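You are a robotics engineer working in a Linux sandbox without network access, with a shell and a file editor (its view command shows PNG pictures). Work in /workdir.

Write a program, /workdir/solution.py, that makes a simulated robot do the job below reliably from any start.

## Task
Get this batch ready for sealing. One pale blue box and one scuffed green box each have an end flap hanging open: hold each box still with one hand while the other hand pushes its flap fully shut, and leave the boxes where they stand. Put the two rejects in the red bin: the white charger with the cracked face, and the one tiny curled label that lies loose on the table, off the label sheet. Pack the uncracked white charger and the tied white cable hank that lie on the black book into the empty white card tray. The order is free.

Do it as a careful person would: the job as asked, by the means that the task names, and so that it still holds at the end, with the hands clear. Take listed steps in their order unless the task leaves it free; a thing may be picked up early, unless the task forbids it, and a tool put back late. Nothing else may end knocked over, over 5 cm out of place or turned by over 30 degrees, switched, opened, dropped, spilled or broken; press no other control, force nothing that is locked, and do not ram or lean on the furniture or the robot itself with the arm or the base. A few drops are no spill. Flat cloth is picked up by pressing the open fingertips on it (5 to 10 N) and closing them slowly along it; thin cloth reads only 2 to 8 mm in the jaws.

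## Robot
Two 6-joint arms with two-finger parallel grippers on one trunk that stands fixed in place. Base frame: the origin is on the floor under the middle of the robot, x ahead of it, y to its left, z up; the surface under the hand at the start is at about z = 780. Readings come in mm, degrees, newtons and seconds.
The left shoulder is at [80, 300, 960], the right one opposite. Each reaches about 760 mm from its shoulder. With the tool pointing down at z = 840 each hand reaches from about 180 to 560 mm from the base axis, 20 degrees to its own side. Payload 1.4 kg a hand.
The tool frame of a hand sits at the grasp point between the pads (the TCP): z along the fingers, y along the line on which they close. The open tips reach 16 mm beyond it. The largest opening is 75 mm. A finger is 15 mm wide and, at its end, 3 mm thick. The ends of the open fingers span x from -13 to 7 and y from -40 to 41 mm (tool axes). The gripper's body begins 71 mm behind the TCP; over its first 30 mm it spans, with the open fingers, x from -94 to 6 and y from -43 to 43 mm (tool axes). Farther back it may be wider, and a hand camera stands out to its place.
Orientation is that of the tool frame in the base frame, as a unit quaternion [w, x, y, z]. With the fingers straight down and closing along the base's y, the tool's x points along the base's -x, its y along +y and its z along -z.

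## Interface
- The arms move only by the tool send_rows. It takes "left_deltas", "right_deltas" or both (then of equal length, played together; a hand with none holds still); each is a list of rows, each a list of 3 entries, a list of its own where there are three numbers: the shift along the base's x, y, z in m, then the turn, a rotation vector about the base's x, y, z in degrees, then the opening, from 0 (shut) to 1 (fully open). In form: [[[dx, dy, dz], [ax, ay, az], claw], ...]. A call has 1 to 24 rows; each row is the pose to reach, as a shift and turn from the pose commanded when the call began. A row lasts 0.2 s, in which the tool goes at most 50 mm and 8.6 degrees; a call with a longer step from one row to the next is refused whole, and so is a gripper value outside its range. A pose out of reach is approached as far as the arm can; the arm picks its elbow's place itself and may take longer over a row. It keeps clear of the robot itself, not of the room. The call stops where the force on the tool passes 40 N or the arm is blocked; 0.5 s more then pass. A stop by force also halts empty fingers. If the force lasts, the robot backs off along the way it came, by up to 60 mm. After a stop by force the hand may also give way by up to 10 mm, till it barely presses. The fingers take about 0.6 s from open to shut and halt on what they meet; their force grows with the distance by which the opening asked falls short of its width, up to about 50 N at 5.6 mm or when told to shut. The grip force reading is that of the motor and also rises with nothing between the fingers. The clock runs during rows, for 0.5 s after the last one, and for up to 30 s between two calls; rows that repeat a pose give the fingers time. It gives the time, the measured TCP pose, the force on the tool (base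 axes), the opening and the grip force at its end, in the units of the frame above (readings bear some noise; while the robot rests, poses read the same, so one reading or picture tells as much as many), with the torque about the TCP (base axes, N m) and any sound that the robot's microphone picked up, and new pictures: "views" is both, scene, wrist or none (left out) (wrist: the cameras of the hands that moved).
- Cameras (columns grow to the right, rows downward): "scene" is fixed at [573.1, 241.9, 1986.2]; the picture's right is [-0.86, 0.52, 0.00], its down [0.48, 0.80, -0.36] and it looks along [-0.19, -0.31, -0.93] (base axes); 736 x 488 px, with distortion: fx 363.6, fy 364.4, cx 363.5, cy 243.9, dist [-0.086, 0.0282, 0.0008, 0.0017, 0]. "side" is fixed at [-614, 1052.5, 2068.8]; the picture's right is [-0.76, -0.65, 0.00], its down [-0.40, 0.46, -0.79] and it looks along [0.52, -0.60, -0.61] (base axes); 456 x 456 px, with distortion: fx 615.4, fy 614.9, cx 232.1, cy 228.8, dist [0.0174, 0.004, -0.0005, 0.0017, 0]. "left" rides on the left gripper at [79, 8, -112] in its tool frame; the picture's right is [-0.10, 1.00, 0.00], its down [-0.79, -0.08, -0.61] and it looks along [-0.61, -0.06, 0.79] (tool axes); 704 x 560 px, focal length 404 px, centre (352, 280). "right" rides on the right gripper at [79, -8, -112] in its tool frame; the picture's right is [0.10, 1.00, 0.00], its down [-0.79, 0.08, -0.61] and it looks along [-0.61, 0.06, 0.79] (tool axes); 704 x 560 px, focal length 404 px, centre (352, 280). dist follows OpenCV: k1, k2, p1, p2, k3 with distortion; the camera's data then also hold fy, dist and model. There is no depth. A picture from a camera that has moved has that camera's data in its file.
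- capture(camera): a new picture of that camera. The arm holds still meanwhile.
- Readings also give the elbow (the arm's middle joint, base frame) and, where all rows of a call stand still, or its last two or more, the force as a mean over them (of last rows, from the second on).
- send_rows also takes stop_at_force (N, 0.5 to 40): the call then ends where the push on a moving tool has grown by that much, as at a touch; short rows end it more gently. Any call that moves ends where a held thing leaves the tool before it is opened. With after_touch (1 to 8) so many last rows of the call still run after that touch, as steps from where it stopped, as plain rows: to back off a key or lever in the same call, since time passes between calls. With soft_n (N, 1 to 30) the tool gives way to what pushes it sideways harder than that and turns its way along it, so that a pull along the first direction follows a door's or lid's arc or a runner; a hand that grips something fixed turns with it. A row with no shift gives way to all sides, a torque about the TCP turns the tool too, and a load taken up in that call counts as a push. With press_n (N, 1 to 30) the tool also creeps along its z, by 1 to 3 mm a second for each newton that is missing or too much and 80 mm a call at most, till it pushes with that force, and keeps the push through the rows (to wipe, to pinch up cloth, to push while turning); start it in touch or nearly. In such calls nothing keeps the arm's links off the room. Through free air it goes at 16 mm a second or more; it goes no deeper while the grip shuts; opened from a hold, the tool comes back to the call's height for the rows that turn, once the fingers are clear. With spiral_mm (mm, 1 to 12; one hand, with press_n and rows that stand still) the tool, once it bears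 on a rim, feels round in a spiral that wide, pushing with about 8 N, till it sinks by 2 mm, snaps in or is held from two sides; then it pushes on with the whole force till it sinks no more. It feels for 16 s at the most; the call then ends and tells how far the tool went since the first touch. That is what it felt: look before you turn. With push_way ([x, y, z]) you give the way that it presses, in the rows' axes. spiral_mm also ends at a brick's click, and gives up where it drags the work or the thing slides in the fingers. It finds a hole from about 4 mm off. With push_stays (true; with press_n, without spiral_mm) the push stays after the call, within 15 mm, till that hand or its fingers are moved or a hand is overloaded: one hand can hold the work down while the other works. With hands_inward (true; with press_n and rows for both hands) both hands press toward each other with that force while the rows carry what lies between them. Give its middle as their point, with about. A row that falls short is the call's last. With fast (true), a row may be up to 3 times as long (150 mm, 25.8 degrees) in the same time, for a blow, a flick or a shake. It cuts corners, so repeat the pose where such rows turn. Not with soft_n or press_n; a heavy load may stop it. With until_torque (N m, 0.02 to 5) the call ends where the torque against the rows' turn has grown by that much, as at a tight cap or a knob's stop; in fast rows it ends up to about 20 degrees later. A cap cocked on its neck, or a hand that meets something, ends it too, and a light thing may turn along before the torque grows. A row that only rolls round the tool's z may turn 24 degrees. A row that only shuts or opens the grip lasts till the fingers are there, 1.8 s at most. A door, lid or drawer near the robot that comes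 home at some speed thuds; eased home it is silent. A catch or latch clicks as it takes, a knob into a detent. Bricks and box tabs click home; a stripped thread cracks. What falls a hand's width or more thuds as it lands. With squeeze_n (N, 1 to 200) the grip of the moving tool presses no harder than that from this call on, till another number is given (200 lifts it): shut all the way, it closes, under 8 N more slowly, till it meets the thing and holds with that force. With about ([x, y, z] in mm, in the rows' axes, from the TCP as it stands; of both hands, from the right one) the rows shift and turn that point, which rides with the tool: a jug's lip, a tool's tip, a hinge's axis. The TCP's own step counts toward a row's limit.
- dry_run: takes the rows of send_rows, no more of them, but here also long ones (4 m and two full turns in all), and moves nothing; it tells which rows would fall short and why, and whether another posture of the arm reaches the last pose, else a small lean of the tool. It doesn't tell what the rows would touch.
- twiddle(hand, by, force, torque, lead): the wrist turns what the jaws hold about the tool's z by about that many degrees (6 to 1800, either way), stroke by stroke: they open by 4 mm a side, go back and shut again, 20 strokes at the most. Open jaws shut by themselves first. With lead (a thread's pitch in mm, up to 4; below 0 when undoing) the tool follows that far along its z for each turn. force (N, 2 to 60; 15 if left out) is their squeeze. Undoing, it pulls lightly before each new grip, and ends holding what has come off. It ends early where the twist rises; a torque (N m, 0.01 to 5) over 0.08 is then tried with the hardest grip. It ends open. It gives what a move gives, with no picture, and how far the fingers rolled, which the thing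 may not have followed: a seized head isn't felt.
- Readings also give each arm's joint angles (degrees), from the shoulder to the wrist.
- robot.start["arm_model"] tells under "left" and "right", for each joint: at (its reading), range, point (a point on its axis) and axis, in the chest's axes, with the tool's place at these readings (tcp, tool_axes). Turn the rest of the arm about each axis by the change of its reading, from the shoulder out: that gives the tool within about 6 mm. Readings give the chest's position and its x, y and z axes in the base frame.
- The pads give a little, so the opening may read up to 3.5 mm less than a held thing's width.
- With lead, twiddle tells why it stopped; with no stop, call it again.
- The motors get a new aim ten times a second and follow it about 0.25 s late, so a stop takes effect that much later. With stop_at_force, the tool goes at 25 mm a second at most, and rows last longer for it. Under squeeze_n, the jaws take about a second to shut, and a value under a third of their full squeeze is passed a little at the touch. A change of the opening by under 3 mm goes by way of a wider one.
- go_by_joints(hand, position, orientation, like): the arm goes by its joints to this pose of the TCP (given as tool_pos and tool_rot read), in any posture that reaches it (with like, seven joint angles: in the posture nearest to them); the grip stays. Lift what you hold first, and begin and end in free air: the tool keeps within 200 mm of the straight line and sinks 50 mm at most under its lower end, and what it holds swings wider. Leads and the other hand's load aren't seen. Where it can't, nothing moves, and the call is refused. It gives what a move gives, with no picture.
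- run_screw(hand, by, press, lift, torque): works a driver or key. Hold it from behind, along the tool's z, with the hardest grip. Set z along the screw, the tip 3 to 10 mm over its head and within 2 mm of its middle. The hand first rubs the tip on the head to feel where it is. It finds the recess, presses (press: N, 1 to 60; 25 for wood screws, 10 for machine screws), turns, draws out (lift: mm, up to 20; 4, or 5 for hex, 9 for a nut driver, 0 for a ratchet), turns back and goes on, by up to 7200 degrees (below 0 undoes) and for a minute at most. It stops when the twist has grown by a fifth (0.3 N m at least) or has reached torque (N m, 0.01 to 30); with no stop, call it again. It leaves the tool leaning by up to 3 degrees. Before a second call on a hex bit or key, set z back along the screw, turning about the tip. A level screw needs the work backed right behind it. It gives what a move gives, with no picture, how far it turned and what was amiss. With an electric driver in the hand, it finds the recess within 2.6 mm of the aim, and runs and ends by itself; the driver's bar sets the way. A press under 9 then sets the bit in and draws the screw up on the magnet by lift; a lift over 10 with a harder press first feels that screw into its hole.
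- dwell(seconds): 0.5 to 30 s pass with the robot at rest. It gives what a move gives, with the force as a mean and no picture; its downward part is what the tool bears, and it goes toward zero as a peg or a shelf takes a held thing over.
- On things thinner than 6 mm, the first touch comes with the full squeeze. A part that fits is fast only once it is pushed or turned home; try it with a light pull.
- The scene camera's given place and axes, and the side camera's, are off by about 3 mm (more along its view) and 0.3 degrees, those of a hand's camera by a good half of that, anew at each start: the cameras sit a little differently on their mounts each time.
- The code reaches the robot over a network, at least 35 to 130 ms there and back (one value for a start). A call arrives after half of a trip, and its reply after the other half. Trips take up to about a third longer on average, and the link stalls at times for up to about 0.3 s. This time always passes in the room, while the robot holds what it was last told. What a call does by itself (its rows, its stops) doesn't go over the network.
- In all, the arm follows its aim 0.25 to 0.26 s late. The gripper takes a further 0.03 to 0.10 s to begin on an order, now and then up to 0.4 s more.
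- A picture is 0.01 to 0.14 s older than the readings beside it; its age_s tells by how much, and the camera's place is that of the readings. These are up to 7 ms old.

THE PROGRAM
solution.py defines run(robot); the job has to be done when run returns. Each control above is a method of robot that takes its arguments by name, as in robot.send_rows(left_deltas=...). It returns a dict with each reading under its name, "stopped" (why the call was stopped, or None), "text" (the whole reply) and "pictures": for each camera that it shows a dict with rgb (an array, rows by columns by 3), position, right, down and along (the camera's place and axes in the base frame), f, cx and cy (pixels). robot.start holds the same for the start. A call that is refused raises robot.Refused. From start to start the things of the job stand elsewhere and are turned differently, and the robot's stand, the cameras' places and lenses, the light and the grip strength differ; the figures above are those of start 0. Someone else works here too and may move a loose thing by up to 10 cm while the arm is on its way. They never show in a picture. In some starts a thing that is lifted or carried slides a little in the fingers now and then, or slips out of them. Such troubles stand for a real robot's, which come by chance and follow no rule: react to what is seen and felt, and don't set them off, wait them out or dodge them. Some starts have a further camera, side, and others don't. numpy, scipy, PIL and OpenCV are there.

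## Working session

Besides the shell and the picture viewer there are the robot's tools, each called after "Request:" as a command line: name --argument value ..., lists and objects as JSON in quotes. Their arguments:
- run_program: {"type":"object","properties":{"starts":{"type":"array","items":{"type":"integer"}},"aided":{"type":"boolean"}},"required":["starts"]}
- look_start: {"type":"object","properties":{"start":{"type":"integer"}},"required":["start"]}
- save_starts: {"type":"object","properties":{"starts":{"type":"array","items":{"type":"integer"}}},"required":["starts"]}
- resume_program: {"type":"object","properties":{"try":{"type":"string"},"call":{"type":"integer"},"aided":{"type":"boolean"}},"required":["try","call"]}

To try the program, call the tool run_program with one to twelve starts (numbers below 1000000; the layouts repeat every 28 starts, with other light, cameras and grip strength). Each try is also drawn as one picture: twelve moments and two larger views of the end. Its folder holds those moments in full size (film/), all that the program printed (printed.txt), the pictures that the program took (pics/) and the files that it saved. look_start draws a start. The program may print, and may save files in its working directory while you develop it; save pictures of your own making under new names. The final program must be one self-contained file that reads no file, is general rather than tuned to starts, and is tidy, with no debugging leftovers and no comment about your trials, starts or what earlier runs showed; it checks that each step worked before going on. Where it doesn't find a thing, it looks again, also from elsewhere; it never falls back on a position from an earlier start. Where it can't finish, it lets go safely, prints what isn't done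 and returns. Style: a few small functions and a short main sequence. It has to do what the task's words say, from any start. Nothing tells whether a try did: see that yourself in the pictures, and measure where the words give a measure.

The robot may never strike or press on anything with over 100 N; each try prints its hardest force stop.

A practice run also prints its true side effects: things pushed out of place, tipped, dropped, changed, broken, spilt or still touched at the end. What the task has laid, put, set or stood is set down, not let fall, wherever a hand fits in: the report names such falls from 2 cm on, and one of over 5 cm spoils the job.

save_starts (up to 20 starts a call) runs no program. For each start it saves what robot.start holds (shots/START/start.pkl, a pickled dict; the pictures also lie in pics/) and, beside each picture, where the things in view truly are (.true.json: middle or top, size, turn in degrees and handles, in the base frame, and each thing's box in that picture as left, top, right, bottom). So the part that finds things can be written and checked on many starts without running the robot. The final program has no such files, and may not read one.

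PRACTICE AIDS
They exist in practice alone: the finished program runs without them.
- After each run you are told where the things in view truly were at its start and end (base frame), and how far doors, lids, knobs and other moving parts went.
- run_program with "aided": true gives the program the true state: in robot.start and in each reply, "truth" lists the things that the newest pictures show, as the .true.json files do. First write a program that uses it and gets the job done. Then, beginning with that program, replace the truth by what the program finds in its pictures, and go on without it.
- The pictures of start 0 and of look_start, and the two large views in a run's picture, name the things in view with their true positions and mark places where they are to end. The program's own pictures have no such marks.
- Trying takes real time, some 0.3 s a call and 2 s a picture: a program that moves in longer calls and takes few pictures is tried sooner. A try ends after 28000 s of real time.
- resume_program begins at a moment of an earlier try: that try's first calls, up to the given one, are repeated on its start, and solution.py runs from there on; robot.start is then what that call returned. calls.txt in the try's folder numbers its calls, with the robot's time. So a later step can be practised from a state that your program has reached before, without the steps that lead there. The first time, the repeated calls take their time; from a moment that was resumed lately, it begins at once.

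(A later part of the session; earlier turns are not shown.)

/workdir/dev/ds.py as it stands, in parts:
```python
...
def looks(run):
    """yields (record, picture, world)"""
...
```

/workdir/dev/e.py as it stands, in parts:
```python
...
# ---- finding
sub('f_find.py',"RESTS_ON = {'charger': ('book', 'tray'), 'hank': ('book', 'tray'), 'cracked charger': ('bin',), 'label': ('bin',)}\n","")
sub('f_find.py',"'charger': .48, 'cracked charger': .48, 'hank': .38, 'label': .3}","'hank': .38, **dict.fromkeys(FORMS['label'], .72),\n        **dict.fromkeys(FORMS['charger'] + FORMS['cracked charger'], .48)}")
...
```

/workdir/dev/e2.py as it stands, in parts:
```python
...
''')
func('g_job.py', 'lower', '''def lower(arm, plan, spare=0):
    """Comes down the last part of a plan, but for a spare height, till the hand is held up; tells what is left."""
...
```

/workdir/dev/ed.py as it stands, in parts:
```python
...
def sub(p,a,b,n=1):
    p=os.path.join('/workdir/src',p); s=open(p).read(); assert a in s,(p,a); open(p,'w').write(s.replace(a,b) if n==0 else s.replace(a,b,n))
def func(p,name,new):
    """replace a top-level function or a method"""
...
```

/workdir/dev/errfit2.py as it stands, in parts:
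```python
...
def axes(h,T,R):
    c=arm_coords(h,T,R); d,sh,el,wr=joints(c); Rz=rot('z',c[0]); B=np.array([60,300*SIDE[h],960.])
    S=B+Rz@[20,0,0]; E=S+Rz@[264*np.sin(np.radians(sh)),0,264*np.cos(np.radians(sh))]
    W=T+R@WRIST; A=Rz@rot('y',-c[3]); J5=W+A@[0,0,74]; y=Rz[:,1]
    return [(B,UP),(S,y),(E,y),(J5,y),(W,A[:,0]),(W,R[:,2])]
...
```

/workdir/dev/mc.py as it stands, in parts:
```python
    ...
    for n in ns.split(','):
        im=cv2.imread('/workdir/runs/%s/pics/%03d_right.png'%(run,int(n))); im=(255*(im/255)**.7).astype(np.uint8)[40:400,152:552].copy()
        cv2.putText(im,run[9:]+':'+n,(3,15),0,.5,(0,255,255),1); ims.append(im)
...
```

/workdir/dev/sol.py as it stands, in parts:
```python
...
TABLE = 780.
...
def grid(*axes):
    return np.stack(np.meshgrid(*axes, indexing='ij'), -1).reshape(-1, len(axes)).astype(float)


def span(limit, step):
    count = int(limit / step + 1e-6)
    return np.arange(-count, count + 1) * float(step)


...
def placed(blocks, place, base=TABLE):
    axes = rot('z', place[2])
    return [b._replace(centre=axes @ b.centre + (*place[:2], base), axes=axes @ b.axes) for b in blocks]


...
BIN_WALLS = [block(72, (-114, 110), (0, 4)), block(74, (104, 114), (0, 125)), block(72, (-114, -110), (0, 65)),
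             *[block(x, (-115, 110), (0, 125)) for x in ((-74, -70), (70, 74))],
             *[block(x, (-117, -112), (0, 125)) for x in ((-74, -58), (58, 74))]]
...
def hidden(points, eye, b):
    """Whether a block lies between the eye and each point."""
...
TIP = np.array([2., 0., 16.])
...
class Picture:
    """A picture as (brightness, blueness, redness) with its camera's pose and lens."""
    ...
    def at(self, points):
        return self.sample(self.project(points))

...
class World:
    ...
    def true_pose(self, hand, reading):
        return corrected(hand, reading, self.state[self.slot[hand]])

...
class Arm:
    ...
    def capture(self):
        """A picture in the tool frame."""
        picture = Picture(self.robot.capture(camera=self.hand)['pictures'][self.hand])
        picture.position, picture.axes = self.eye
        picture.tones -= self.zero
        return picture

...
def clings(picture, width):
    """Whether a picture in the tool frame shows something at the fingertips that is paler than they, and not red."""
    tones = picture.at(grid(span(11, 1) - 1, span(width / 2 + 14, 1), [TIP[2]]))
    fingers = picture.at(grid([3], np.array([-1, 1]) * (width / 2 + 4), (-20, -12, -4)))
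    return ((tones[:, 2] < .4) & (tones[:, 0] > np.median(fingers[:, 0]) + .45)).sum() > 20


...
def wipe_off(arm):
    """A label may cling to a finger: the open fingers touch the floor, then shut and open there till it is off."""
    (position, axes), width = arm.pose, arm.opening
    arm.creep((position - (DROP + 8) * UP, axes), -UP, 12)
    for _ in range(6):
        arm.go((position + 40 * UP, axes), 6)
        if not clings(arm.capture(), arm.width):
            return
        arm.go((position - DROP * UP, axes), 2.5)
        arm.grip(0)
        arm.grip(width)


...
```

View /workdir/m.png

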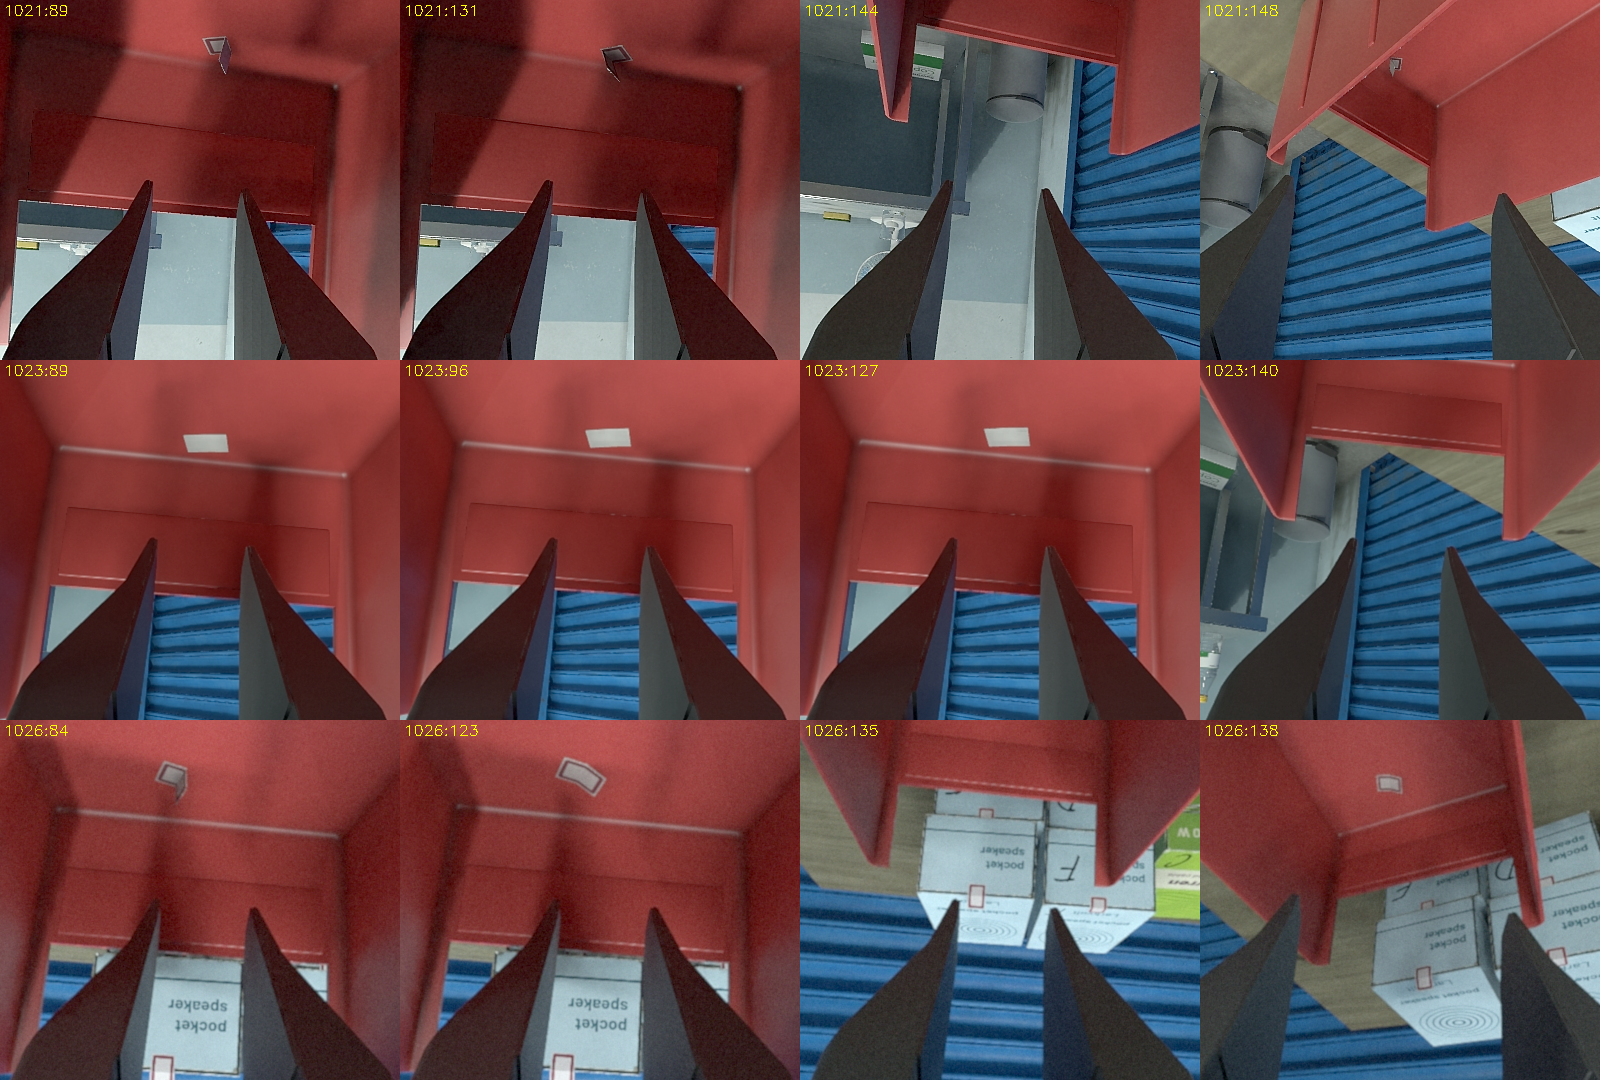

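```bash
cd /workdir/dev && cat > e4.py <<'EOF'
from ed import *
func('f_find.py', 'clings', '''def clings(arm):
    """Whether something paler than the fingers, and not red, shows at their tips against the bin."""
    picture, (position, axes) = arm.capture(), arm.pose
    window = grid(span(11, 1) - 1, span(arm.width / 2 + 14, 1), [TIP[2]])
    eye = position + axes @ picture.position
    beyond = eye + 4 * (window - picture.position) @ axes.T
    backed = np.any([hidden(beyond, eye, wall) for wall in placed(BIN_WALLS, arm.world.places['bin'], TABLE - 8)], 0)
    tones = picture.at(window)
    fingers = picture.at(grid([3], np.array([-1, 1]) * (arm.width / 2 + 4), (-20, -12, -4)))
    return (backed & (tones[:, 2] < .4) & (tones[:, 0] > np.median(fingers[:, 0]) + .45)).sum() > 20
''')
sub('g_job.py', 'clings(arm.capture(), arm.width)', 'clings(arm)')
EOF
python3 e4.py && sh mk.sh; cat ds.py; cat > cl4.py <<'EOF'
from ds import *
import sol
class A: pass
for run,ns in (('074_start1021',(89,97,105,115,123,131)),('074_start1023',(89,96,104,112,120,127)),('074_start1026',(84,92,100,107,115,123))):
    ls=[(l,g) for l,g in looks(run) if l['cam']=='right' and l['arm'] and l['arm']['load'] and 'label' in l['arm']['load'][0]]
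    l,g=ls[-1]; _,W=g(); ar=l['arm']
    for n in ns:
        f='/workdir/runs/%s/pics/%03d_right'%(run,n); d=json.load(open(f+'.json')); d['rgb']=cv2.imread(f+'.png')[...,::-1].copy(); p=Picture(d)
        R=p.axes@ar['eye'][1].T; rd=(p.position-R@np.array([79,-8,-112.]),R)
        p.position,p.axes=ar['eye']; p.tones-=ar['zero']
        a=A(); a.capture=lambda:p; a.pose=W.true_pose('right',rd); a.width=31.8; a.world=W
        picture,(position,axes)=p,a.pose
        window = grid(span(11, 1) - 1, span(a.width / 2 + 14, 1), [TIP[2]])
        eye = position + axes @ picture.position
        beyond = eye + 4 * (window - picture.position) @ axes.T
        backed = np.any([hidden(beyond, eye, wall) for wall in placed(BIN_WALLS, W.places['bin'], TABLE - 8)], 0)
        print(run,n,position.round(),clings(a),'%.2f'%backed.mean(), window[backed][:,0].min() if backed.any() else None)
EOF
python3 cl4.py
```

```text
from tv import *
from mont import mont
import pickle,glob,json,os,re
def looks(run):
    """yields (record, picture, world)"""
    D='/workdir/runs/'+run; L=pickle.load(open(D+'/looks.pkl','rb'))
    F=sorted(f for f in glob.glob(D+'/pics/*.png') if not os.path.basename(f).startswith('000'))
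    zero={l['cam']:l['arm']['zero'] for l in L if l['arm']}; eye={l['cam']:l['arm']['eye'] for l in L if l['arm']}
    for l in L:
        if 'k' not in l: continue
        def get(l=l):
            f=F[l['k']]; assert l['cam'] in f,(f,l['cam'])
            d=json.load(open(f[:-4]+'.json')); d['rgb']=cv2.imread(f)[...,::-1].copy(); p=Picture(d); p.rgb=d['rgb']
            W=World(); W.__dict__.update(l['world'])
            if l['arm']:
                a=l['arm']; p.position,p.axes=eye[l['cam']]; p.tones-=zero[l['cam']]
                for h in hand_hulls(75 if not a['zero'].any() else a['width']): p.blank(h,4)
                if a['load']: ld=Load(*a['load'][:3],None); p.raw=p.tones.copy(); p.blank(corners(ld),14)
            p.position,p.axes=l['position'],l['axes']
            if not l['arm']: p.tones-=table_tone([p])
            return p,W
        yield l,get
def truth_of(run): return load_start(int(run.split('start')[1])%28)[1]
def rect(p,place,z,rx,ry,res):
    X,Y=np.meshgrid(np.arange(-rx,rx,res),np.arange(-ry,ry,res))
    P=np.stack([X,Y,0*X],-1)@rot('z',place[2]).T+(*place[:2],z); uv=p.project(P).astype(np.float32)-.5
    return cv2.remap(p.rgb[...,::-1].copy(),uv[...,0],uv[...,1],cv2.INTER_CUBIC)
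def bests(run,name):
    o={}
    for l in open('/workdir/runs/%s/log.txt'%run):
        m=re.match(r'  best (\d+) %s \[(.*?)\] ([-\d.]+)'%name,l)
        if m: o.setdefault(int(m[1]),(np.array(m[2].split(),float),float(m[3])))
    return o
074_start1021 89 [ 598. -565.  855.] False 0.22 5.0
074_start1021 97 [ 597. -566.  854.] False 0.24 4.0
074_start1021 105 [ 598. -566.  854.] False 0.23 5.0
074_start1021 115 [ 597. -565.  852.] False 0.35 2.0
074_start1021 123 [ 598. -567.  857.] False 0.09 8.0
074_start1021 131 [ 598. -568.  853.] False 0.28 4.0
074_start1023 89 [ 454. -575.  853.] False 0.74 -6.0
074_start1023 96 [ 453. -577.  854.] False 0.65 -4.0
074_start1023 104 [ 456. -577.  852.] False 0.74 -6.0
074_start1023 112 [ 453. -577.  852.] False 0.74 -6.0
074_start1023 120 [ 454. -576.  852.] True 0.78 -7.0
074_start1023 127 [ 456. -577.  854.] False 0.65 -4.0
074_start1026 84 [ 520. -511.  855.] False 0.61 -3.0
074_start1026 92 [ 521. -511.  856.] False 0.57 -2.0
074_start1026 100 [ 522. -512.  856.] False 0.57 -2.0
074_start1026 107 [ 522. -512.  857.] False 0.52 -1.0
074_start1026 115 [ 523. -513.  856.] False 0.57 -2.0
074_start1026 123 [ 521. -512.  856.] False 0.57 -2.0
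```

```bash
cd /workdir; sed -i "s/world.places\['bin'\], TABLE - 8)/world.places['bin'], TABLE - 12)/" src/f_find.py; cat src/b_vis.py src/c_est.py; cat dev/mk.sh
```

```text
# ---------------------------------------------------------------- pictures

class Picture:
    """A picture as (brightness, blueness, redness) with its camera's pose and lens."""

    def __init__(self, data):
        self.position = np.array(data['position'], float)
        self.axes = np.array([data[k] for k in ('right', 'down', 'along')], float).T
        self.focal = np.array([data['f'], data.get('fy', data['f'])])
        self.centre = np.array([data['cx'], data['cy']])
        self.dist = data.get('dist', np.zeros(5))
        red, green, blue = np.log(data['rgb'].astype(np.float32) + 10).transpose(2, 0, 1)
        tones = np.dstack([(red + green + blue) / 3, blue - (red + green) / 2, red - green])
        self.tones = cv2.GaussianBlur(tones, (0, 0), .6)

    def project(self, points):
        seen = (points - self.position) @ self.axes
        depth = np.maximum(seen[..., 2], 1e-3)
        x, y = np.clip(seen[..., 0] / depth, -2, 2), np.clip(seen[..., 1] / depth, -2, 2)
        k1, k2, p1, p2, k3 = self.dist
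        r = x * x + y * y
        gain = 1 + r * (k1 + r * (k2 + r * k3)) + 2 * (p1 * y + p2 * x)
        return self.centre + self.focal * np.stack([x * gain + p2 * r, y * gain + p1 * r], -1)

    def sample(self, pixels):
        """Tones at these pixels; nan where the picture shows nothing."""
        flat = pixels.reshape(-1, 2).astype(np.float32) - .5
        sheet = np.resize(flat, (len(flat) // 2048 + 1, 2048, 2))
        tones = cv2.remap(self.tones, sheet, None, cv2.INTER_LINEAR, borderValue=(np.nan,) * 3)
        return tones.reshape(-1, 3)[:len(flat)].reshape(pixels.shape[:-1] + (3,))

    def at(self, points):
        return self.sample(self.project(points))

    def blank(self, points, margin):
        """Blanks out the part of the picture that these points cover."""
        hull = cv2.convexHull(self.project(points).astype(np.int32))
        mask = cv2.fillConvexPoly(np.zeros(self.tones.shape[:2], np.uint8), hull, 1)
        self.tones[cv2.polylines(mask, [hull], True, 1, 2 * margin) > 0] = np.nan

    def pixel_size(self, point):
        return norm(point - self.position) / self.focal[0]


def table_tone(pictures):
    """The tone that bare table has in these pictures of one camera."""
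    points = grid(np.arange(300, 900, 8), span(450, 8), [TABLE])
    tones = np.concatenate([picture.at(points) for picture in pictures])
    tones = tones[np.isfinite(tones[:, 0])]
    return np.median(tones[tones[:, 1] < np.percentile(tones[:, 1], 60)], 0)


def match(tones, colour):
    return np.exp(-(((tones - colour[..., 1, :]) / colour[..., 2, :]) ** 2).sum(-1))


def probes(blocks, gap):
    """Points just inside and outside the blocks' free edges, normals as long as the rounding, colour."""
    found = []
    for b in blocks:
        middle, piece, one, two = edges(b, np.sqrt(blocks[0].half[:2].max()) * 2)
        keep = abs(piece @ b.axes[2]) < .99 * norm(piece)
        for other in blocks:
            if not np.allclose(other.axes, b.axes):
                keep &= distance(middle @ b.axes.T + b.centre, other) > other.half[0] / 20
        inner = middle - (one + two) * np.minimum(gap, b.half)
        outer = middle + (one + two) * gap
        turned = np.stack([inner, outer, one * b.rounding, two * b.rounding], 1) @ b.axes.T
        turned[:, :2] += b.centre
        found.append(np.concatenate([turned, np.tile(b.colour, (len(middle), 1, 1))], 1)[keep])
    return np.concatenate(found)


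def likeness(picture, pairs, places, base):
    """How well, up to 1, the outline of a thing shows at each of these places."""
    (inner, outer, one, two), colour = pairs[:, :4].transpose(1, 0, 2), pairs[:, 4:]
    axes = rot('z', places[:, 2])
    origin = np.c_[places[:, :2], np.broadcast_to(base, len(places))][:, None]
    sight = (picture.position - origin) @ axes - (inner + outer) / 2
    a, b = ((sight * normal).sum(-1, keepdims=True) for normal in (one, two))
    outline, rounded = (a * b < 0)[..., 0], (abs(b) * one + abs(a) * two) / np.hypot(a, b) - one - two
    within, without = (picture.at((p + rounded) @ inverse(axes) + origin) for p in (inner, outer))
    shows = np.tanh(2.5 * ((within - without) * colour[:, 0]).sum(-1)) * (.4 + .6 * match(within, colour))
    return (np.nan_to_num(shows, nan=.15) * outline).sum(1) / outline.sum(1)


def label_likeness(picture, halves, gap, places, base):
    """How well, up to 1, the picture fits the pale, red-framed label at each place, a shadow's slope aside."""
    points, axes = grid(span(11, gap), span(14, gap), [2]), rot('z', places[:, 2])
    origin = np.c_[places[:, :2], np.broadcast_to(base, len(places))][:, None]
    eye, look = (picture.position - origin) @ axes, 0
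    bent_over = halves[0].axes[:, 2] @ halves[1].axes[:, 2] < 0
    for half, sense in zip(halves, (1, -1)):
        start, ray = (eye - half.centre) @ half.axes, (points - eye) @ half.axes
        hit = start - ray * start[..., 2:] / ray[..., 2:]
        inset = np.minimum(half.half[0] - abs(hit[..., 0]), half.half[1] - sense * hit[..., 1])
        cover = np.clip(np.minimum(inset, half.half[1] + sense * hit[..., 1]) / gap + .5, 0, 1)
        face = np.sign(start[..., 2])
        frame = (face > 0) * np.exp(-(inset - 1.5) ** 2 / gap) / np.sqrt(max(gap, 1))
        lit = .3 - .8 * face if bent_over else face * half.axes[2, 2] - .6 * (1 - abs(half.axes[2, 2]))
        look = look + cover * (np.stack([lit * (1 - frame) - .3 * frame, 1.8 * frame]) - look)
    tones, slopes = picture.at(points @ inverse(axes) + origin), np.linalg.qr(points)[0]
    seen = np.nan_to_num([tones @ (1, 1, -1), 3 * tones[..., 2]])
    look, seen = (np.hstack(values - values @ slopes @ slopes.T) for values in (look, seen))
    fit = (look * seen).sum(1) / norm(look) / np.hypot(norm(seen), .04 * np.sqrt(len(points)))
    return fit * np.isfinite(tones).all((1, 2))


def climb(score, seeds, steps, rounds=3):
    """Moves each seed to its best neighbour a few times; gives seeds and scores, best first."""
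    moves = grid(*[(0, -1, 1)] * len(steps)) * steps
    for _ in range(rounds):
        tried = seeds[:, None] + moves
        scores = score(tried.reshape(-1, len(steps))).reshape(len(seeds), -1)
        seeds = tried[np.arange(len(seeds)), scores.argmax(1)]
    order = np.argsort(-scores.max(1))
    return seeds[order], scores.max(1)[order]


def around(place, reach, swing=180):
    """An area: the lowest and the highest x, y and yaw."""
    return np.r_[place, 0][:3] + np.outer((-1, 1), (reach, reach, swing))


def inside(area, places):
    return ((area[0] <= places) & (places <= area[1])).all(-1)


def ticks(area, *steps):
    """Evenly spaced values along each of an area's axes."""
    return [(low + high) / 2 + span((high - low) / 2, step) for low, high, step in zip(*area, steps)]


def spots(picture, name, area, base, step):
    """The likeliest middles of a thing in an area: where its colour stands out."""
    xs, ys = ticks(area, step, step)
    points = grid(xs, ys, [0])
    points[:, 2] = base(points) + size(name)[2] / 2
    colour, tones = np.array(SHAPES[name][0].colour), picture.at(points)
    tone = np.tanh(3 * tones @ colour[0] * match(tones, colour)).reshape(len(xs), len(ys))
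    shown = np.isfinite(tone)

    def blurred(width):
        weight = gaussian_filter(shown.astype(float), width / step)
        return gaussian_filter(np.nan_to_num(tone), width / step) / np.maximum(weight, .05)

    width = np.sqrt(size(name)[:2].prod())
    return points[np.argsort((blurred(1.5 * width) - blurred(.5 * width)).ravel()), :2]


def locate(picture, name, area, base, flap_angle, allowed):
    """The best place for a thing in an area, and its likeness there."""
    blocks, radius = shape(name, flap_angle), norm(size(name)[:2])
    finest = picture.pixel_size(np.r_[area.mean(0)[:2], TABLE])
    gap = max(np.sqrt(size(name)[:2].min()) * .9, finest)

    def scorer(gap):
        fit = (partial(label_likeness, picture, blocks, gap) if 'label' in name
               else partial(likeness, picture, probes(blocks, gap)))
        return lambda places: np.where(inside(area, places), fit(places, base(places)), -1)

    middles = spots(picture, name, area, base, gap)
    middles = middles[allowed(middles)][:3000 if name == 'hank' else 400 if 'label' in name else 600]
    yaws = ticks(area, gap, gap, np.degrees(1.5 * gap / radius))[2]
    yaws = yaws[(yaws < yaws[0] + 180) | (name in ONE_WAY)]
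    places = np.c_[np.repeat(middles, len(yaws), 0), np.tile(yaws, len(middles))]
    if not len(places):
        return area.mean(0), 0
    scores = np.concatenate(list(map(scorer(gap), np.array_split(places, len(places) // 2000 + 1))))
    seeds = places[np.argsort(-scores)[:300]]
    for count, part in ((100, .6), (30, .35), (8, .2), (1, .1)):
        steps = np.array([1, 1, np.degrees(1 / radius)]) * gap * part * .7
        seeds, scores = climb(scorer(max(gap * part, finest)), seeds, steps)
        distinct = np.sort(np.unique((seeds / (gap, gap, 30)).round(), axis=0, return_index=True)[1])
        seeds, scores = seeds[distinct[:count]], scores[distinct[:count]]
    return seeds[0], scores[0]


def locate_bin(picture, area):
    """The place in an area at which the bin's walls cover just what is red, and how well they do."""
    xs, ys = ticks(area + [[-300], [300]], 4, 4)
    points = grid(xs, ys, [TABLE + 60])
    red = np.nan_to_num(np.clip((picture.at(points)[:, 2] - .3) * 8, -1, 1))
    walls = np.array([b.centre + b.half * grid(*[(-1, 1)] * 3) for b in BIN_WALLS])

    def cover(place):
        rays = walls @ rot('z', place[2]).T + (*place[:2], TABLE) - picture.position
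        cast = picture.position + rays * (TABLE + 60 - picture.position[2]) / np.minimum(rays[..., 2:], -5)
        mask = np.zeros((len(xs), len(ys)), np.uint8)
        for wall in ((cast - points[0])[..., 1::-1] * 4).astype(np.int32, order='C'):
            cv2.fillConvexPoly(mask, cv2.convexHull(wall), 1, shift=4)
        return red[mask.ravel() > 0].sum() / max(red[red > 0].sum(), 1000)

    def score(places):
        return np.array([cover(place) if inside(area, place) else -1 for place in places])

    x, y = np.median(points[red == red.max(), :2], 0)
    seeds = np.unique(np.clip(grid(x + span(50, 50), y + span(50, 50), ticks(area, 4, 4, 20)[2]), *area), axis=0)
    seeds = seeds[np.argsort(-score(seeds))]
    for step, count in ((16, 12), (8, 6), (4, 3), (2, 2)):
        seeds, scores = climb(score, seeds[:count], np.array([1, 1, .5]) * step)
    return seeds[0], scores[0]


def specks(picture, area):
    """Small pale spots on bare table, the clearest first."""
    points = grid(*ticks(area, 2, 2), [TABLE + 2])
    pale = np.nan_to_num(picture.at(points) @ (1, 1, 1))
    points, pale = points[pale > .1], pale[pale > .1]
    for offset in apply(rot('z', np.arange(0, 360, 30)), (16, 0, 0)):
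        around = np.nan_to_num(picture.at(points + offset), nan=1)
        keep = (pale - around @ (1, 1, 1) > .15) & (norm(around[:, 1:]) < .13)
        points, pale = points[keep], pale[keep]
    found = []
    for point in points[np.argsort(-pale), :2]:
        if all(norm(point - other) > 20 for other in found):
            found.append(point)
    return found


# ---------------------------------------------------------------- what is known

LANDMARKS = ('blue box', 'green box', 'book', 'tray', 'bin')
# Spread of an arm's errors: joint offsets, shift and tilt of its base, then a turn and a shift
# that hold only near the present pose.
ARM_SPREAD = (2, 2, 2, 2.5, 2.5, 3.5, 8, 8, 6, .5, .5, .3, .3, .3, 1.2, 1.2, 1.2)
SCENE_SPREAD = (.3, .3, .3, 3, 3, 5)
# Edges of an open finger, with y counted from its pad.
FINGER_EDGES = np.array([[(5.1, 3.5, 15), (5.1, 5.9, 2.3)], [(5.1, 6.5, -2.7), (4.1, 11.7, -16.7)],
                         [(4.1, 15.4, -24.7), (4.1, 21.2, -38.7)], [(-5.9, .5, 16.3), (-15.9, .3, 4.3)],
                         [(-18.9, .5, 1.3), (-35.9, 1.8, -15.7)]])
RACK_EDGES = np.array([[(4.1, -30, -62.4), (4.1, -20, -62.4)], [(4.1, -35.1, -66.7), (4.1, -35.2, -71.7)]])


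def outline(name):
    """Five points on each short piece of a thing's edges."""
    middle, piece = np.concatenate([edges(b, 20)[:2] + [[b.centre], [0 * UP]] for b in SHAPES[name]], 1)
    distinct = np.unique((middle / 3).round(), axis=0, return_index=True)[1]
    return np.linspace(middle - .8 * piece, middle + .8 * piece, 5, axis=1)[distinct]


OUTLINES = {name: outline(name) for name in LANDMARKS}


def corrected(hand, pose, error):
    """The true pose of a hand that reads this pose."""
    joints = [(point, axis * angle) for (point, axis), angle in zip(joint_lines(hand, *pose), error)]
    position, axes = swung(pose, [(root(hand), np.r_[error[9:11], 0])] + joints)
    return position + error[6:9] + error[14:17], turn(error[11:14]) @ axes


def across(pixels):
    """Unit normals, in the picture, of pieces of edge."""
    along = pixels[..., -1, :] - pixels[..., 0, :]
    return (along[..., ::-1] * (-1, 1) / (norm(along)[..., None] + 1e-9))[..., None, :]


def edge_strength(picture, pixels, gap):
    normal = across(pixels) * gap
    step = (picture.sample(pixels + normal) - picture.sample(pixels - normal)).mean(-2)
    return norm(step * (1, 2, 2))


def mount_shift(hand, picture):
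    """How far a hand's camera sits from its given place, by a picture of its open fingers."""
    side = SIDE[hand]
    ends = np.concatenate([(FINGER_EDGES + (0, 37.5, 0)) * (1, s, 1) for s in (-1, 1)]
                          + [(RACK_EDGES + (0, 37.5, 0)) * (1, side, 1)])
    points = np.linspace(ends[:, 0], ends[:, 1], 6, axis=1)

    def score(shifts):
        strength = edge_strength(picture, picture.project(points - shifts[:, None, None]), gap)
        return np.nan_to_num(strength / (strength + .3)).sum(1) - .004 * norm(shifts) ** 2

    seeds = grid(*[span(4, 2)] * 3)
    for step, gap, count in ((1, 4, 20), (.4, 2, 5), (.15, 1.2, 1)):
        seeds = climb(score, seeds, np.full(3, step))[0][:count]
    return seeds[0]


class World:
    """The places of things and the errors of arms and scene camera, in one Kalman filter."""

    def __init__(self):
        spreads = {'left': ARM_SPREAD, 'right': ARM_SPREAD, 'scene': SCENE_SPREAD,
                   **dict.fromkeys(LANDMARKS, (12, 12, 4))}
        ends = np.cumsum([len(s) for s in spreads.values()])
        self.slot = {name: np.arange(end - len(s), end) for (name, s), end in zip(spreads.items(), ends)}
        self.spread = np.concatenate(list(spreads.values()))
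        self.state, self.cov = np.zeros(ends[-1]), np.diag(self.spread ** 2)
        self.places, self.bases, self.trace, self.stuck = {}, {}, None, False
        self.flaps = dict.fromkeys(FLAPS, HANGING)

    def forget(self, index, keep=0.):
        """Lets entries of the state lose part or all of their certainty."""
        self.cov[index] *= keep
        self.cov[:, index] *= keep
        self.cov[index, index] += (1 - keep ** 2) * self.spread[index] ** 2

    def arm_moved(self, hand, before, after):
        way = norm(after[0] - before[0]) / 200 + norm(turn_between(before[1], after[1])) / 50
        self.state[self.slot[hand][11:]] *= np.exp(-way)
        self.forget(self.slot[hand][11:], np.exp(-way))

    def put(self, name, place):
        """Notes a thing's place. What lies on it or in it goes along."""
        for other in list(GRIP_WIDTH) * (name in SUPPORTS):
            if self.holds(name, other):
                spin = place[2] - self.places[name][2]
                self.places[other] = place + rot('z', spin) @ (self.places[other] - self.places[name])
        self.places[name] = np.array(place)
        self.bases[name] = self.support(name, np.array([place]))[0]
        if name in LANDMARKS:
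            self.state[self.slot[name]] = place
            self.forget(self.slot[name])

    def lose(self, name, point):
        """Drops a thing's place, and notes where to begin looking for it."""
        self.places.pop(name, None)
        self.trace = point[:2]

    def point(self, name, local=(0, 0, 0)):
        """A point of a thing, given in its own axes."""
        x, y, yaw = self.places[name]
        return np.asarray(local) @ rot('z', yaw).T + (x, y, self.bases[name])

    def blocks(self, name):
        return placed(shape(name, self.flaps.get(name, 0)), self.places[name], self.bases[name])

    def beside(self, name, points):
        """How far points lie beside a thing, seen from above; below 0 over it."""
        gaps = np.full(len(points), np.inf)
        for b in self.blocks(name) if name in self.places else ():
            gaps = np.minimum(gaps, distance(np.c_[points[:, :2], np.full(len(points), b.centre[2])], b))
        return gaps

    def holds(self, container, name):
        return name in self.places and self.beside(container, self.places[name][None])[0] < 0

    def support(self, name, points):
        """The height of what a thing would lie on at these points. Over an edge it lies aslant."""
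        return TABLE + sum(rise * np.clip(1 - (self.beside(under, points) - 4) / size(name)[0], 0, 1)
                           for under, rise in SUPPORTS.items() if name in GRIP_WIDTH) + 0 * points[:, 0]

    def obstacles(self):
        """Blocks to stay clear of. What the fingertips may come down on is set a little lower."""
        found = ROOM
        for name, place in self.places.items():
            blocks = SOLIDS.get(name, shape(name, self.flaps.get(name, 0)))
            found = found + placed(blocks, place, self.bases[name])
        return found

    def screened(self, name, eye):
        """Whether something taller stands between an eye and a part of a thing."""
        points = self.point(name, grid((-1, 1), (-1, 1), [1]) * size(name))
        return any(hidden(points, eye, b).any() for b in self.obstacles()
                   if b.centre[2] + b.half[2] > points[0, 2] + 10)

    def true_pose(self, hand, reading):
        return corrected(hand, reading, self.state[self.slot[hand]])

    def reading(self, hand, pose):
        """What a hand reads in a true pose."""
        position, axes = pose
        for _ in range(3):
            reached = self.true_pose(hand, (position, axes))
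            position, axes = position + pose[0] - reached[0], pose[1] @ inverse(reached[1]) @ axes
        return position, axes

    def visible_edges(self, picture):
        """For each landmark, the pieces of edge that the picture should show."""
        everything = [b for name in self.places for b in self.blocks(name)]
        pieces = {}
        for name in (n for n in LANDMARKS if n in self.places):
            points = self.point(name, OUTLINES[name])
            pixels = picture.project(points)
            shown = np.isfinite(picture.sample(pixels)).all((1, 2)) & (norm(pixels[:, 0] - pixels[:, 4]) > 3)
            shown &= (points[:, 2] - picture.position) @ picture.axes[:, 2] > 30
            shown &= ~np.any([hidden(points[:, 2], picture.position, b) for b in everything], 0)
            pieces[name] = OUTLINES[name][shown]
        return pieces

    def observe(self, picture, camera, aim):
        """Matches the landmarks' edges in a picture. aim gives its camera's pose for an error."""
        def pixels(state):
            picture.position, picture.axes = aim(state[self.slot[camera]])
            points = [np.zeros((0, 5, 3))]
            for name, local in pieces.items():
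                x, y, yaw = state[self.slot[name]]
                points.append(local @ rot('z', yaw).T + (x, y, TABLE))
            return picture.project(np.concatenate(points))

        def slopes(state):
            result, here = np.zeros((len(pixels(state)), 2, len(state))), pixels(state)[:, 2]
            for i in np.concatenate([self.slot[name] for name in (camera,) + LANDMARKS]):
                result[..., i] = (pixels(state + 1e-3 * (np.arange(len(state)) == i))[:, 2] - here) / 1e-3
            return result

        state, share = self.state, 0
        for stage in range(3):
            picture.position, picture.axes = aim(state[self.slot[camera]])
            pieces = self.visible_edges(picture)
            if len(pixels(state)) < 8:
                break
            slope = slopes(state)
            if stage == 0:
                spread = np.median(np.sqrt(np.einsum('nij,jk,nik->n', slope, self.cov, slope)))
                if spread > 6:
                    state = state + rough_fit(picture, pixels(state), slope, self.cov, spread)
                continue
            for reach in ((min(2 * spread + 3, 10), 5), (4, 3))[stage - 1]:
                state, cov, share = self.fine_fit(picture, pixels(state), slope, state, reach)
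        if share > .4:
            self.state, self.cov = state, cov
            self.places.update({n: state[self.slot[n]] for n in LANDMARKS if n in self.places})
        picture.position, picture.axes = aim(self.state[self.slot[camera]])
        return share > .4

    def fine_fit(self, picture, pixels, slope, state, reach):
        """One robust filter step toward the strongest edges within reach; also the share that fits."""
        offsets, normal = span(reach, .25), across(pixels)
        strength = np.nan_to_num(edge_strength(picture, pixels + offsets[:, None, None, None] * normal, 1))
        best = (strength * np.exp(-.5 * (offsets[:, None] / reach) ** 2)).argmax(0)
        trust = strength.max(0) ** 2 / (strength.max(0) ** 2 + .02)
        slope = (normal @ slope)[:, 0]
        wanted = offsets[best] + slope @ (state - self.state)
        for _ in range(4):
            miss = wanted - slope @ (state - self.state)
            weight = .5 * trust / (1 + (3 * miss / reach) ** 2)
            cov = np.linalg.inv(np.linalg.inv(self.cov) + slope.T @ (slope * weight[:, None]))
            state = self.state + cov @ slope.T @ (weight * wanted)
        return state, (cov + cov.T) / 2, np.mean((abs(miss) < 1.5) & (trust > .3))


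def rough_fit(picture, pixels, slope, cov, spread):
    """The change of state, among random ones, that lays the most pieces on edges."""
    scale = np.linalg.cholesky(cov)
    modes = scale @ np.linalg.svd(slope.reshape(-1, len(cov)) @ scale, full_matrices=False)[2][:6].T
    rng = np.random.default_rng(0)
    draws = rng.normal(size=(12000, 6)) * 1.3
    for gap in (8, 5, 3):
        scores = []
        for part in np.array_split(draws, len(draws) // 1000):
            shifts = np.einsum('nij,dj->dni', slope @ modes, part)[:, :, None]
            strength = edge_strength(picture, pixels[:, ::4] + shifts, gap)
            scores.append(np.nan_to_num(strength / (strength + .3), nan=.25).sum(1) - .15 * norm(part) ** 2)
        best = draws[np.argsort(-np.concatenate(scores))[:40]]
        draws = np.r_[best, np.repeat(best, 100, 0) + rng.normal(size=(4000, 6)) * min(gap / spread, .5)]
    return modes @ best[0]


cd /workdir/src; python3 -c "
import glob
open('/workdir/dev/sol.py','w').write('\n\n'.join(open(f).read().rstrip('\n')+'\n' for f in sorted(glob.glob('[a-z]_*.py'))))"
cat /workdir/dev/sol.py /workdir/dev/wrap.py > /workdir/solution.py
```

```bash
cd /workdir; sed -i 's/        around = np.nan_to_num(picture.at(points + offset), nan=1)/        ring = np.nan_to_num(picture.at(points + offset), nan=1)/; s/keep = (pale - around @ (1, 1, 1) > .15) \& (norm(around\[:, 1:\]) < .13)/keep = (pale - ring @ (1, 1, 1) > .15) \& (norm(ring[:, 1:]) < .13)/' src/b_vis.py; grep -n "ring" src/b_vis.py; sh dev/mk.sh; for d in runs/04[5-9]_* runs/05*_* runs/06*_* runs/07*_*; do if [ -f $d/log.txt ] && grep -q "survey" $d/log.txt; then echo "$(basename $d) $(grep -c '> pick_up right label' $d/log.txt) $(grep '!! ' $d/log.txt | grep -i label | sed 's/.*bin //; s/!! //' | sort | uniq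 -c | tr '\n' ';' | cut -c1-200)"; fi; done
```

```text
211:        ring = np.nan_to_num(picture.at(points + offset), nan=1)
212:        keep = (pale - ring @ (1, 1, 1) > .15) & (norm(ring[:, 1:]) < .13)
047_start42 1 
047_start48 1 
047_start50 1 
047_start51 1 
047_start52 1 
047_start53 8       2 the label is no longer where it was;
047_start54 1 
047_start55 1 
051_start37 1 
051_start53 1 
051_start56 8       8 the label is no longer where it was;
051_start57 2 
051_start58 8       8 the label is no longer where it was;
051_start60 1 
051_start61 4       3 the label is no longer where it was;
051_start62 1 
052_start56 1 
052_start57 8       6 plan_grasp right label face down the right hand has no way there;      1 the label face down stayed behind;      6 the right hand has no way there;
052_start58 1 
052_start62 2 
052_start69 1 
052_start85 8       6 plan_grasp right label face down the right hand has no way there;      1 the label face down stayed behind;      6 the right hand has no way there;
054_start106 1 
054_start107 1 
054_start108 1 
054_start109 1 
054_start110 2 
054_start111 1 
054_start113 1 
054_start118 1 
055_start109 1 
055_start110 1 
055_start111 1 
055_start137 1 
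055_start138 8       8 the label stayed behind;
055_start139 1 
057_start141 1 
057_start144 1 
057_start146 1 
057_start147 1       2 put_back right the label clings to a finger;      8 the label clings to a finger;
057_start153 1 
057_start154 1       1 the label clings to a finger;
057_start165 1 
057_start166 1 
071_start168 2       1 search right label label bent over label face down the label was not found;      4 the label clings to a finger;
071_start170 1 
071_start171 1 
071_start173 1 
071_start176 1 
071_start177 2       1 the label slipped from the fingers;
071_start178 4       1 the label stayed behind;
074_start1009 1 
074_start1019 2       1 the label is no longer where it was;
074_start1021 1 
074_start1023 1 
074_start1026 1 
```

```bash
cd /workdir; grep -n "pick_up right label" runs/071_start178/log.txt | head; awk '/> pick_up right label/{c++} c>=1' runs/071_start178/log.txt | head -75 | cut -c1-190; cat dev/ex.py; cat dev/b.py
```

```text
77:> pick_up right label bin @39
108:!! pick_up right label bin the label stayed behind
109:> pick_up right label bin @62
175:> pick_up right label bin @106
242:> pick_up right label bin @148
> pick_up right label bin @39
  plan_grasp right label [ 483.1 -195.9  800.7] head 69 tilt -0 lean 0 w 32 cost 8 slack 18 0.3s
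    40 116.0 r 12 [ 483.1 -195.9  895.7] err [6.5 1.  6.3] 1.1 F [-0.2  0.1  1.2] w 31.9  
    41 116.8 r 1 [ 483.1 -195.9  895.7] err [-1.9 -1.7 -6. ] 0.9 F [5.4 1.8 1.8] w 31.9  
    42 117.6 r 1 [ 483.1 -195.9  895.7] err [-1.8 -1.5 -5.1] 0.9 F [-3.6 -0.8 -3.3] w 31.9  
  look 43 right True 0.94/17 jump [0.4 0.4 0.4] 0.1
  best 43 label [ 480.8 -198.3  -82.6] 0.72 d [-0.8 -1.3 17.9] 3.5s
  plan_grasp right label [ 480.6 -194.5  801. ] head 107 tilt -5 lean 0 w 32 cost 11 slack 23 0.4s
    44 124.0 r 8 [ 479.2 -190.1  896. ] err [ 0.5  1.6 -0.8] 0.2 F [4.7 1.3 0.3] w 31.9  
  look 45 right True 1.00/33 jump [ 0.5 -0.1  0.3] 0.5
  best 45 label [ 481.9 -197.6  -90. ] 0.72 d [ 1.1  0.8 -7.4] 4.0s
    46 130.7 r 2 [ 482.2 -193.7  824.1] err [ 1.4  3.3 10.7] 1.6 F [-2.  -1.   1.2] w 31.9  
    47 131.5 r 1 [ 482.2 -193.7  824.1] err [-1.9  1.1 -1.7] 0.2 F [-1.5  0.5  1.6] w 31.9  
  look 48 right False 0.00/0 jump [-0.  0. -0.] 0.0
  best 48 label [ 481.3 -200.5  -90.4] 0.77 d [-0.6 -2.9 -0.4] 4.6s
    49 137.5 r 1 [ 481.6 -196.7  812.1] err [ 1.  -1.7 -0.5] 0.4 F [-1.9  0.   0.9] w 31.9 G 
    50 138.4 r 1 [ 481.6 -196.7  811.5] err [ 1.7 -1.1 -1.1] 0.1 F [1.3 1.1 1.1] w 31.9 G 
    51 139.2 r 1 [ 481.6 -196.7  810.5] err [-1.2 -0.7 -2.2] 0.4 F [1.6 0.7 0.5] w 31.9 G 
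    52 140.1 r 1 [ 481.6 -196.7  806.5] err [-0.5 -0.1  0.1] 0.1 F [ 0.9  0.  -0.1] w 31.9 G 
    53 141.1 r 1 [ 481.6 -196.7  801. ] err [1.5 0.6 4.6] 0.5 F [3.7 1.7 0.2] w 31.9 G 
    54 142.1 r 1 [ 481.6 -196.7  801. ] err [-1.9 -0.6 -0.8] 0.4 F [-5.  -2.   1.2] w 31.9 G 
    55 143.0 r 1 [ 481.6 -196.7  800.2] err [-0.7 -0.1 -0.5] 0.2 F [-3.7 -1.8  0.1] w 31.9 G 
  =lower -1.337047710797151
    56 143.8 r 1 [ 481.6 -196.7  801. ] err [ 0.4  0.6 -1.2] 0.0 F [-7.  -2.7  0.6] w 31.9  
    57 146.3 r 1 [ 482.  -196.1  799.8] err [ 0.3  0.2 -0.5] 0.1 F [0.9 0.8 0.4] w 0.0 G 
    58 147.3 r 1 [ 481.6 -196.7  812.1] err [-4.1 -2.2 -8.9] 1.0 F [-2.2 -1.8 -1.8] w 0.0  
    59 148.1 r 1 [ 481.6 -196.7  812.1] err [ 0.2 -0.  -0.7] 0.3 F [ 1.   1.2 -2.2] w 0.0  
    60 149.2 r 1 [ 481.6 -196.7  824.1] err [-0.2  0.3 -0.6] 0.3 F [ 2.9  1.5 -2.9] w 0.0  
    61 151.8 r 1 [ 480.9 -192.1  896. ] err [ 1.9 -0.4 -0.8] 0.1 F [ 0.  -0.3 -3.2] w 0.0  
  look 62 right True 0.97/32 jump [0.2 0.2 0.4] 0.2
  best 62 label [ 491.8 -197.  -263.1] 0.67 d  3.5s
!! pick_up right label bin the label stayed behind
> pick_up right label bin @62
  plan_grasp right label [ 490.4 -193.7  801. ] head 97 tilt -5 lean 0 w 32 cost 10 slack 18 0.3s
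    63 157.3 r 3 [ 489.8 -189.2  896. ] err [ 2.7  1.5 11.2] 1.6 F [ 0.7 -1.  -0.5] w 31.9  
    64 158.1 r 1 [ 489.8 -189.2  896. ] err [0.1 0.4 1.2] 0.4 F [-4.9 -2.4  0.7] w 31.9  
  look 65 right True 1.00/19 jump [0.2 0.4 0.6] 0.1
  best 65 label [ 491.8 -196.9 -261.8] 0.68 d [-0.   0.   1.3] 3.7s
    66 164.5 r 2 [ 490.3 -193.7  824.1] err [1.5 0.7 1.3] 0.1 F [-3.6 -1.7  1.7] w 31.9  
  look 67 right False 0.00/0 jump [ 0.  0. -0.] 0.0
  best 67 label [ 492.2 -198.3 -259.8] 0.54 d [ 0.5 -1.4  2. ] 5.4s
    68 171.2 r 1 [ 490.7 -195.2  812.1] err [0.4 1.5 0.3] 0.1 F [-0.2 -0.7  1.2] w 31.9 G 
    69 172.3 r 1 [ 490.7 -195.2  806.5] err [-1.5  0.3 -0.5] 0.4 F [-3.3 -1.1  2. ] w 31.9 G 
    70 173.3 r 1 [ 490.7 -195.2  801. ] err [ 0.3 -1.3 -0.3] 0.2 F [0.7 0.1 2.1] w 31.9 G 
  =lower -0.2870868839909235
    71 174.3 r 1 [ 490.9 -196.5  800.7] err [-0.3  0.1 -0.5] 0.2 F [-0.6 -0.5  1.1] w 0.0 G 
    72 175.6 r 1 [ 490.7 -195.2  824.1] err [ -6.6  -3.  -13.4] 1.8 F [ 0.5  0.2 -2.7] w 0.0  
    73 176.4 r 1 [ 490.7 -195.2  824.1] err [2.9 1.2 1.4] 0.2 F [ 5.3  1.1 -1.6] w 0.0  
    74 178.9 r 1 [ 489.8 -190.6  896. ] err [-0.1 -0.8 -0.1] 0.3 F [ 1.2 -0.6 -1.4] w 0.0  
  look 75 right True 1.00/29 jump [ 0.1  0.2 -0. ] 0.1
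  best 75 label [ 494.1 -198.9 -436.2] 0.56 d  3.5s
  best 75 label bent over [ 494.4 -200.  -289.5] 0.43 d  3.6s
> set_down right bin @75
  plan_set_down right bin [ 514.9 -396.5  817.8] head -37 tilt 20 lean 0 w 32 cost 6 slack 24 1.5s
    77 194.1 r 25 [ 493.1 -379.9  982.8] err [3.4 4.2 3.3] 1.5 F [ 2.6  0.3 -0.8] w 0.0  
    78 194.9 r 1 [ 493.1 -379.9  982.8] err [ 0.2 -2.3  2.5] 0.9 F [10.3 -0.9  4. ] w 0.0  
  best 79 bin [ 539.5 -417.2 -127.3] 0.99 d [ 4. -5. -0.] 0.0s
  best 79 bin [ 543.5 -420.2 -127.3] 0.99 d [ 8. -8. -0.] 0.2s
  =in_place True
  look 79 right True 1.00/23 jump [-0.   0.4 -3.5] 0.4
    80 196.8 r 2 [ 499.1 -385.8  957.8] err [-0.6 -0.5 10. ] 1.0 F [ 3.  -0.6  2.4] w 0.0  
    81 197.7 r 1 [ 499.1 -385.8  957.8] err [-0.6  0.1 -2. ] 0.2 F [4.3 0.1 1.8] w 0.0  
  best 82 bin [ 529.6 -410.2 -126.6] 0.96 d [-5.  3.  1.] 0.0s
  best 82 bin [ 528.6 -409.2 -125.6] 0.96 d [-6.  4.  2.] 0.2s
  =in_place True
  look 82 right True 1.00/22 jump [ 0.1 -0.   1.2] 0.0
    83 199.4 r 1 [ 501.6 -388.2  945.8] err [0.6 0.2 0.4] 0.2 F [0.5 0.3 1.3] w 0.0 G 
    84 201.6 r 1 [ 510.2 -394.8  913.8] err [ 1.2 -0.4  1.5] 0.3 F [-0.4  1.9  1.2] w 0.0 G 
    85 203.9 r 1 [ 513.2 -397.1  881.8] err [ 1.5 -0.2 -0.9] 0.3 F [3.2 0.2 1.9] w 0.0 G 
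    86 205.9 r 1 [ 513.2 -397.1  849.8] err [-1.1 -0.4 -1.1] 0.5 F [-3.2  1.6  0.3] w 0.0 G 
    87 208.0 r 1 [ 513.2 -397.1  817.8] err [-0.6  0.9  0. ] 0.3 F [-2.6  0.5  0.5] w 0.0 G 
  =lower 0.024104474186742664
    88 209.0 r 1 [ 512.6 -396.3  817.8] err [-0.2 -0.2 -0.5] 0.1 F [-1.3  0.5  1.2] w 31.9 G 
    89 210.8 r 1 [ 512.4 -396.5  857.3] err [ -3.5   0.  -12.7] 1.5 F [ 5.6 -0.5 -2.1] w 31.9  
    90 211.7 r 1 [ 512.4 -396.5  857.3] err [-0.1  1.3 -0.1] 0.3 F [-1.6 -1.6 -2.7] w 31.9  
"""python3 ex.py RUN LOOKN body.py : solution.py = sol + wrap + restored state + body(robot, left, right, world)"""
import sys,pickle,base64
from sol import *
run,n,body=sys.argv[1],int(sys.argv[2]),sys.argv[3]
L=pickle.load(open('/workdir/runs/%s/looks.pkl'%run,'rb'))
l=[x for x in L if x['n']<=n][-1]
arms={x['cam']:{k:x['arm'][k] for k in('zero','eye')} for x in L if x['arm']}
w={k:v for k,v in l['world'].items() if k in('state','cov','places','bases','flaps')}
blob=base64.b64encode(pickle.dumps((w,arms))).decode()
src=open('sol.py').read()+open('wrap.py').read()+'''
import base64
def T(arm,tag='',pic=True):
    r=arm.reply; t=[(x['name'][-5:],x['centre'],x.get('yaw',x.get('turn')),x.get('tilt'),x.get('now')) for x in r.get('truth',[]) if WATCH in x['name']]
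    if pic:
        o=arm.robot.r.send_rows(**{arm.hand+'_deltas':[[[0,0,0],[0,0,0],arm.opening/75]]},views='wrist'); G.n+=1
        t=[(x['name'][-5:],x['centre'],x.get('tilt'),x.get('now')) for x in o.get('truth',[]) if WATCH in x['name']]
        im=(255*(o['pictures'][arm.hand]['rgb'][...,::-1]/255)**.65).astype(np.uint8)
        im=cv2.resize(im[232-ZOOM-10:232+ZOOM-10,352-ZOOM:352+ZOOM],(200,200),interpolation=cv2.INTER_CUBIC); cv2.putText(im,tag,(5,20),0,.6,(0,255,255),2); IMS.append(im)
    print(tag,arm.pose[0],'w',arm.width,'g',r[arm.hand+'_grasp_force'],r['stopped'] or '',t)
IMS=[]; WATCH='stray'; ZOOM=90
def run(robot):
    robot=Proxy(robot); w,eyes=pickle.loads(base64.b64decode(%r)); world=World(); world.__dict__.update(w); arms=[]
    start=robot.start if 'left_tool_pos' in robot.start else robot.r.dwell(seconds=.5)
    for h in('left','right'):
        a=Arm.__new__(Arm); a.robot,a.world,a.hand=robot,world,h; a.load=None; a.way_down,a.preload,a.berth=[],None,2; a.note(start); a.opening=a.width
        a.eye,a.zero=eyes[h]['eye'],eyes[h]['zero']; a.seen_from=a.reading; arms.append(a)
    arms[0].other,arms[1].other=arms[::-1]
    try: body(robot,*arms,world)
    except Exception: print(traceback.format_exc()[-900:])
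    if IMS:
        ims=IMS+[0*IMS[0]]*(-len(IMS)%%8); cv2.imwrite('x.png',np.vstack([np.hstack(ims[i:i+8]) for i in range(0,len(ims),8)]))
    for l in G.looks:
        if l['arm'] and l['arm']['load']: l['arm']['load'] = tuple(l['arm']['load'])[:3] + (None,)
    pickle.dump(G.looks, open('looks.pkl', 'wb'))
'''%blob+open(body).read()
open('/workdir/solution.py','w').write(src)
def body(robot, left, right, world):
    arm = right; p, R = arm.pose
    T(arm, 'start')
    R = facing(96, 0); mid = np.array([*MID, 780.]); g = mid - R @ TIP
    arm.grip(36); arm.go((g + 8 * UP, R), 1.5); T(arm, 'over')
    print('short', arm.creep((g - 4 * UP, R), -UP, GIVE)); T(arm, 'down'); print(arm.reply['right_ft_force'])
    for w in (24, 18, 10, 0):
        arm.grip(w); T(arm, 'w%d' % w)
    arm.go((g + 30 * UP, R), 6); T(arm, 'up')
MID, GIVE = (490, -199), 6
```

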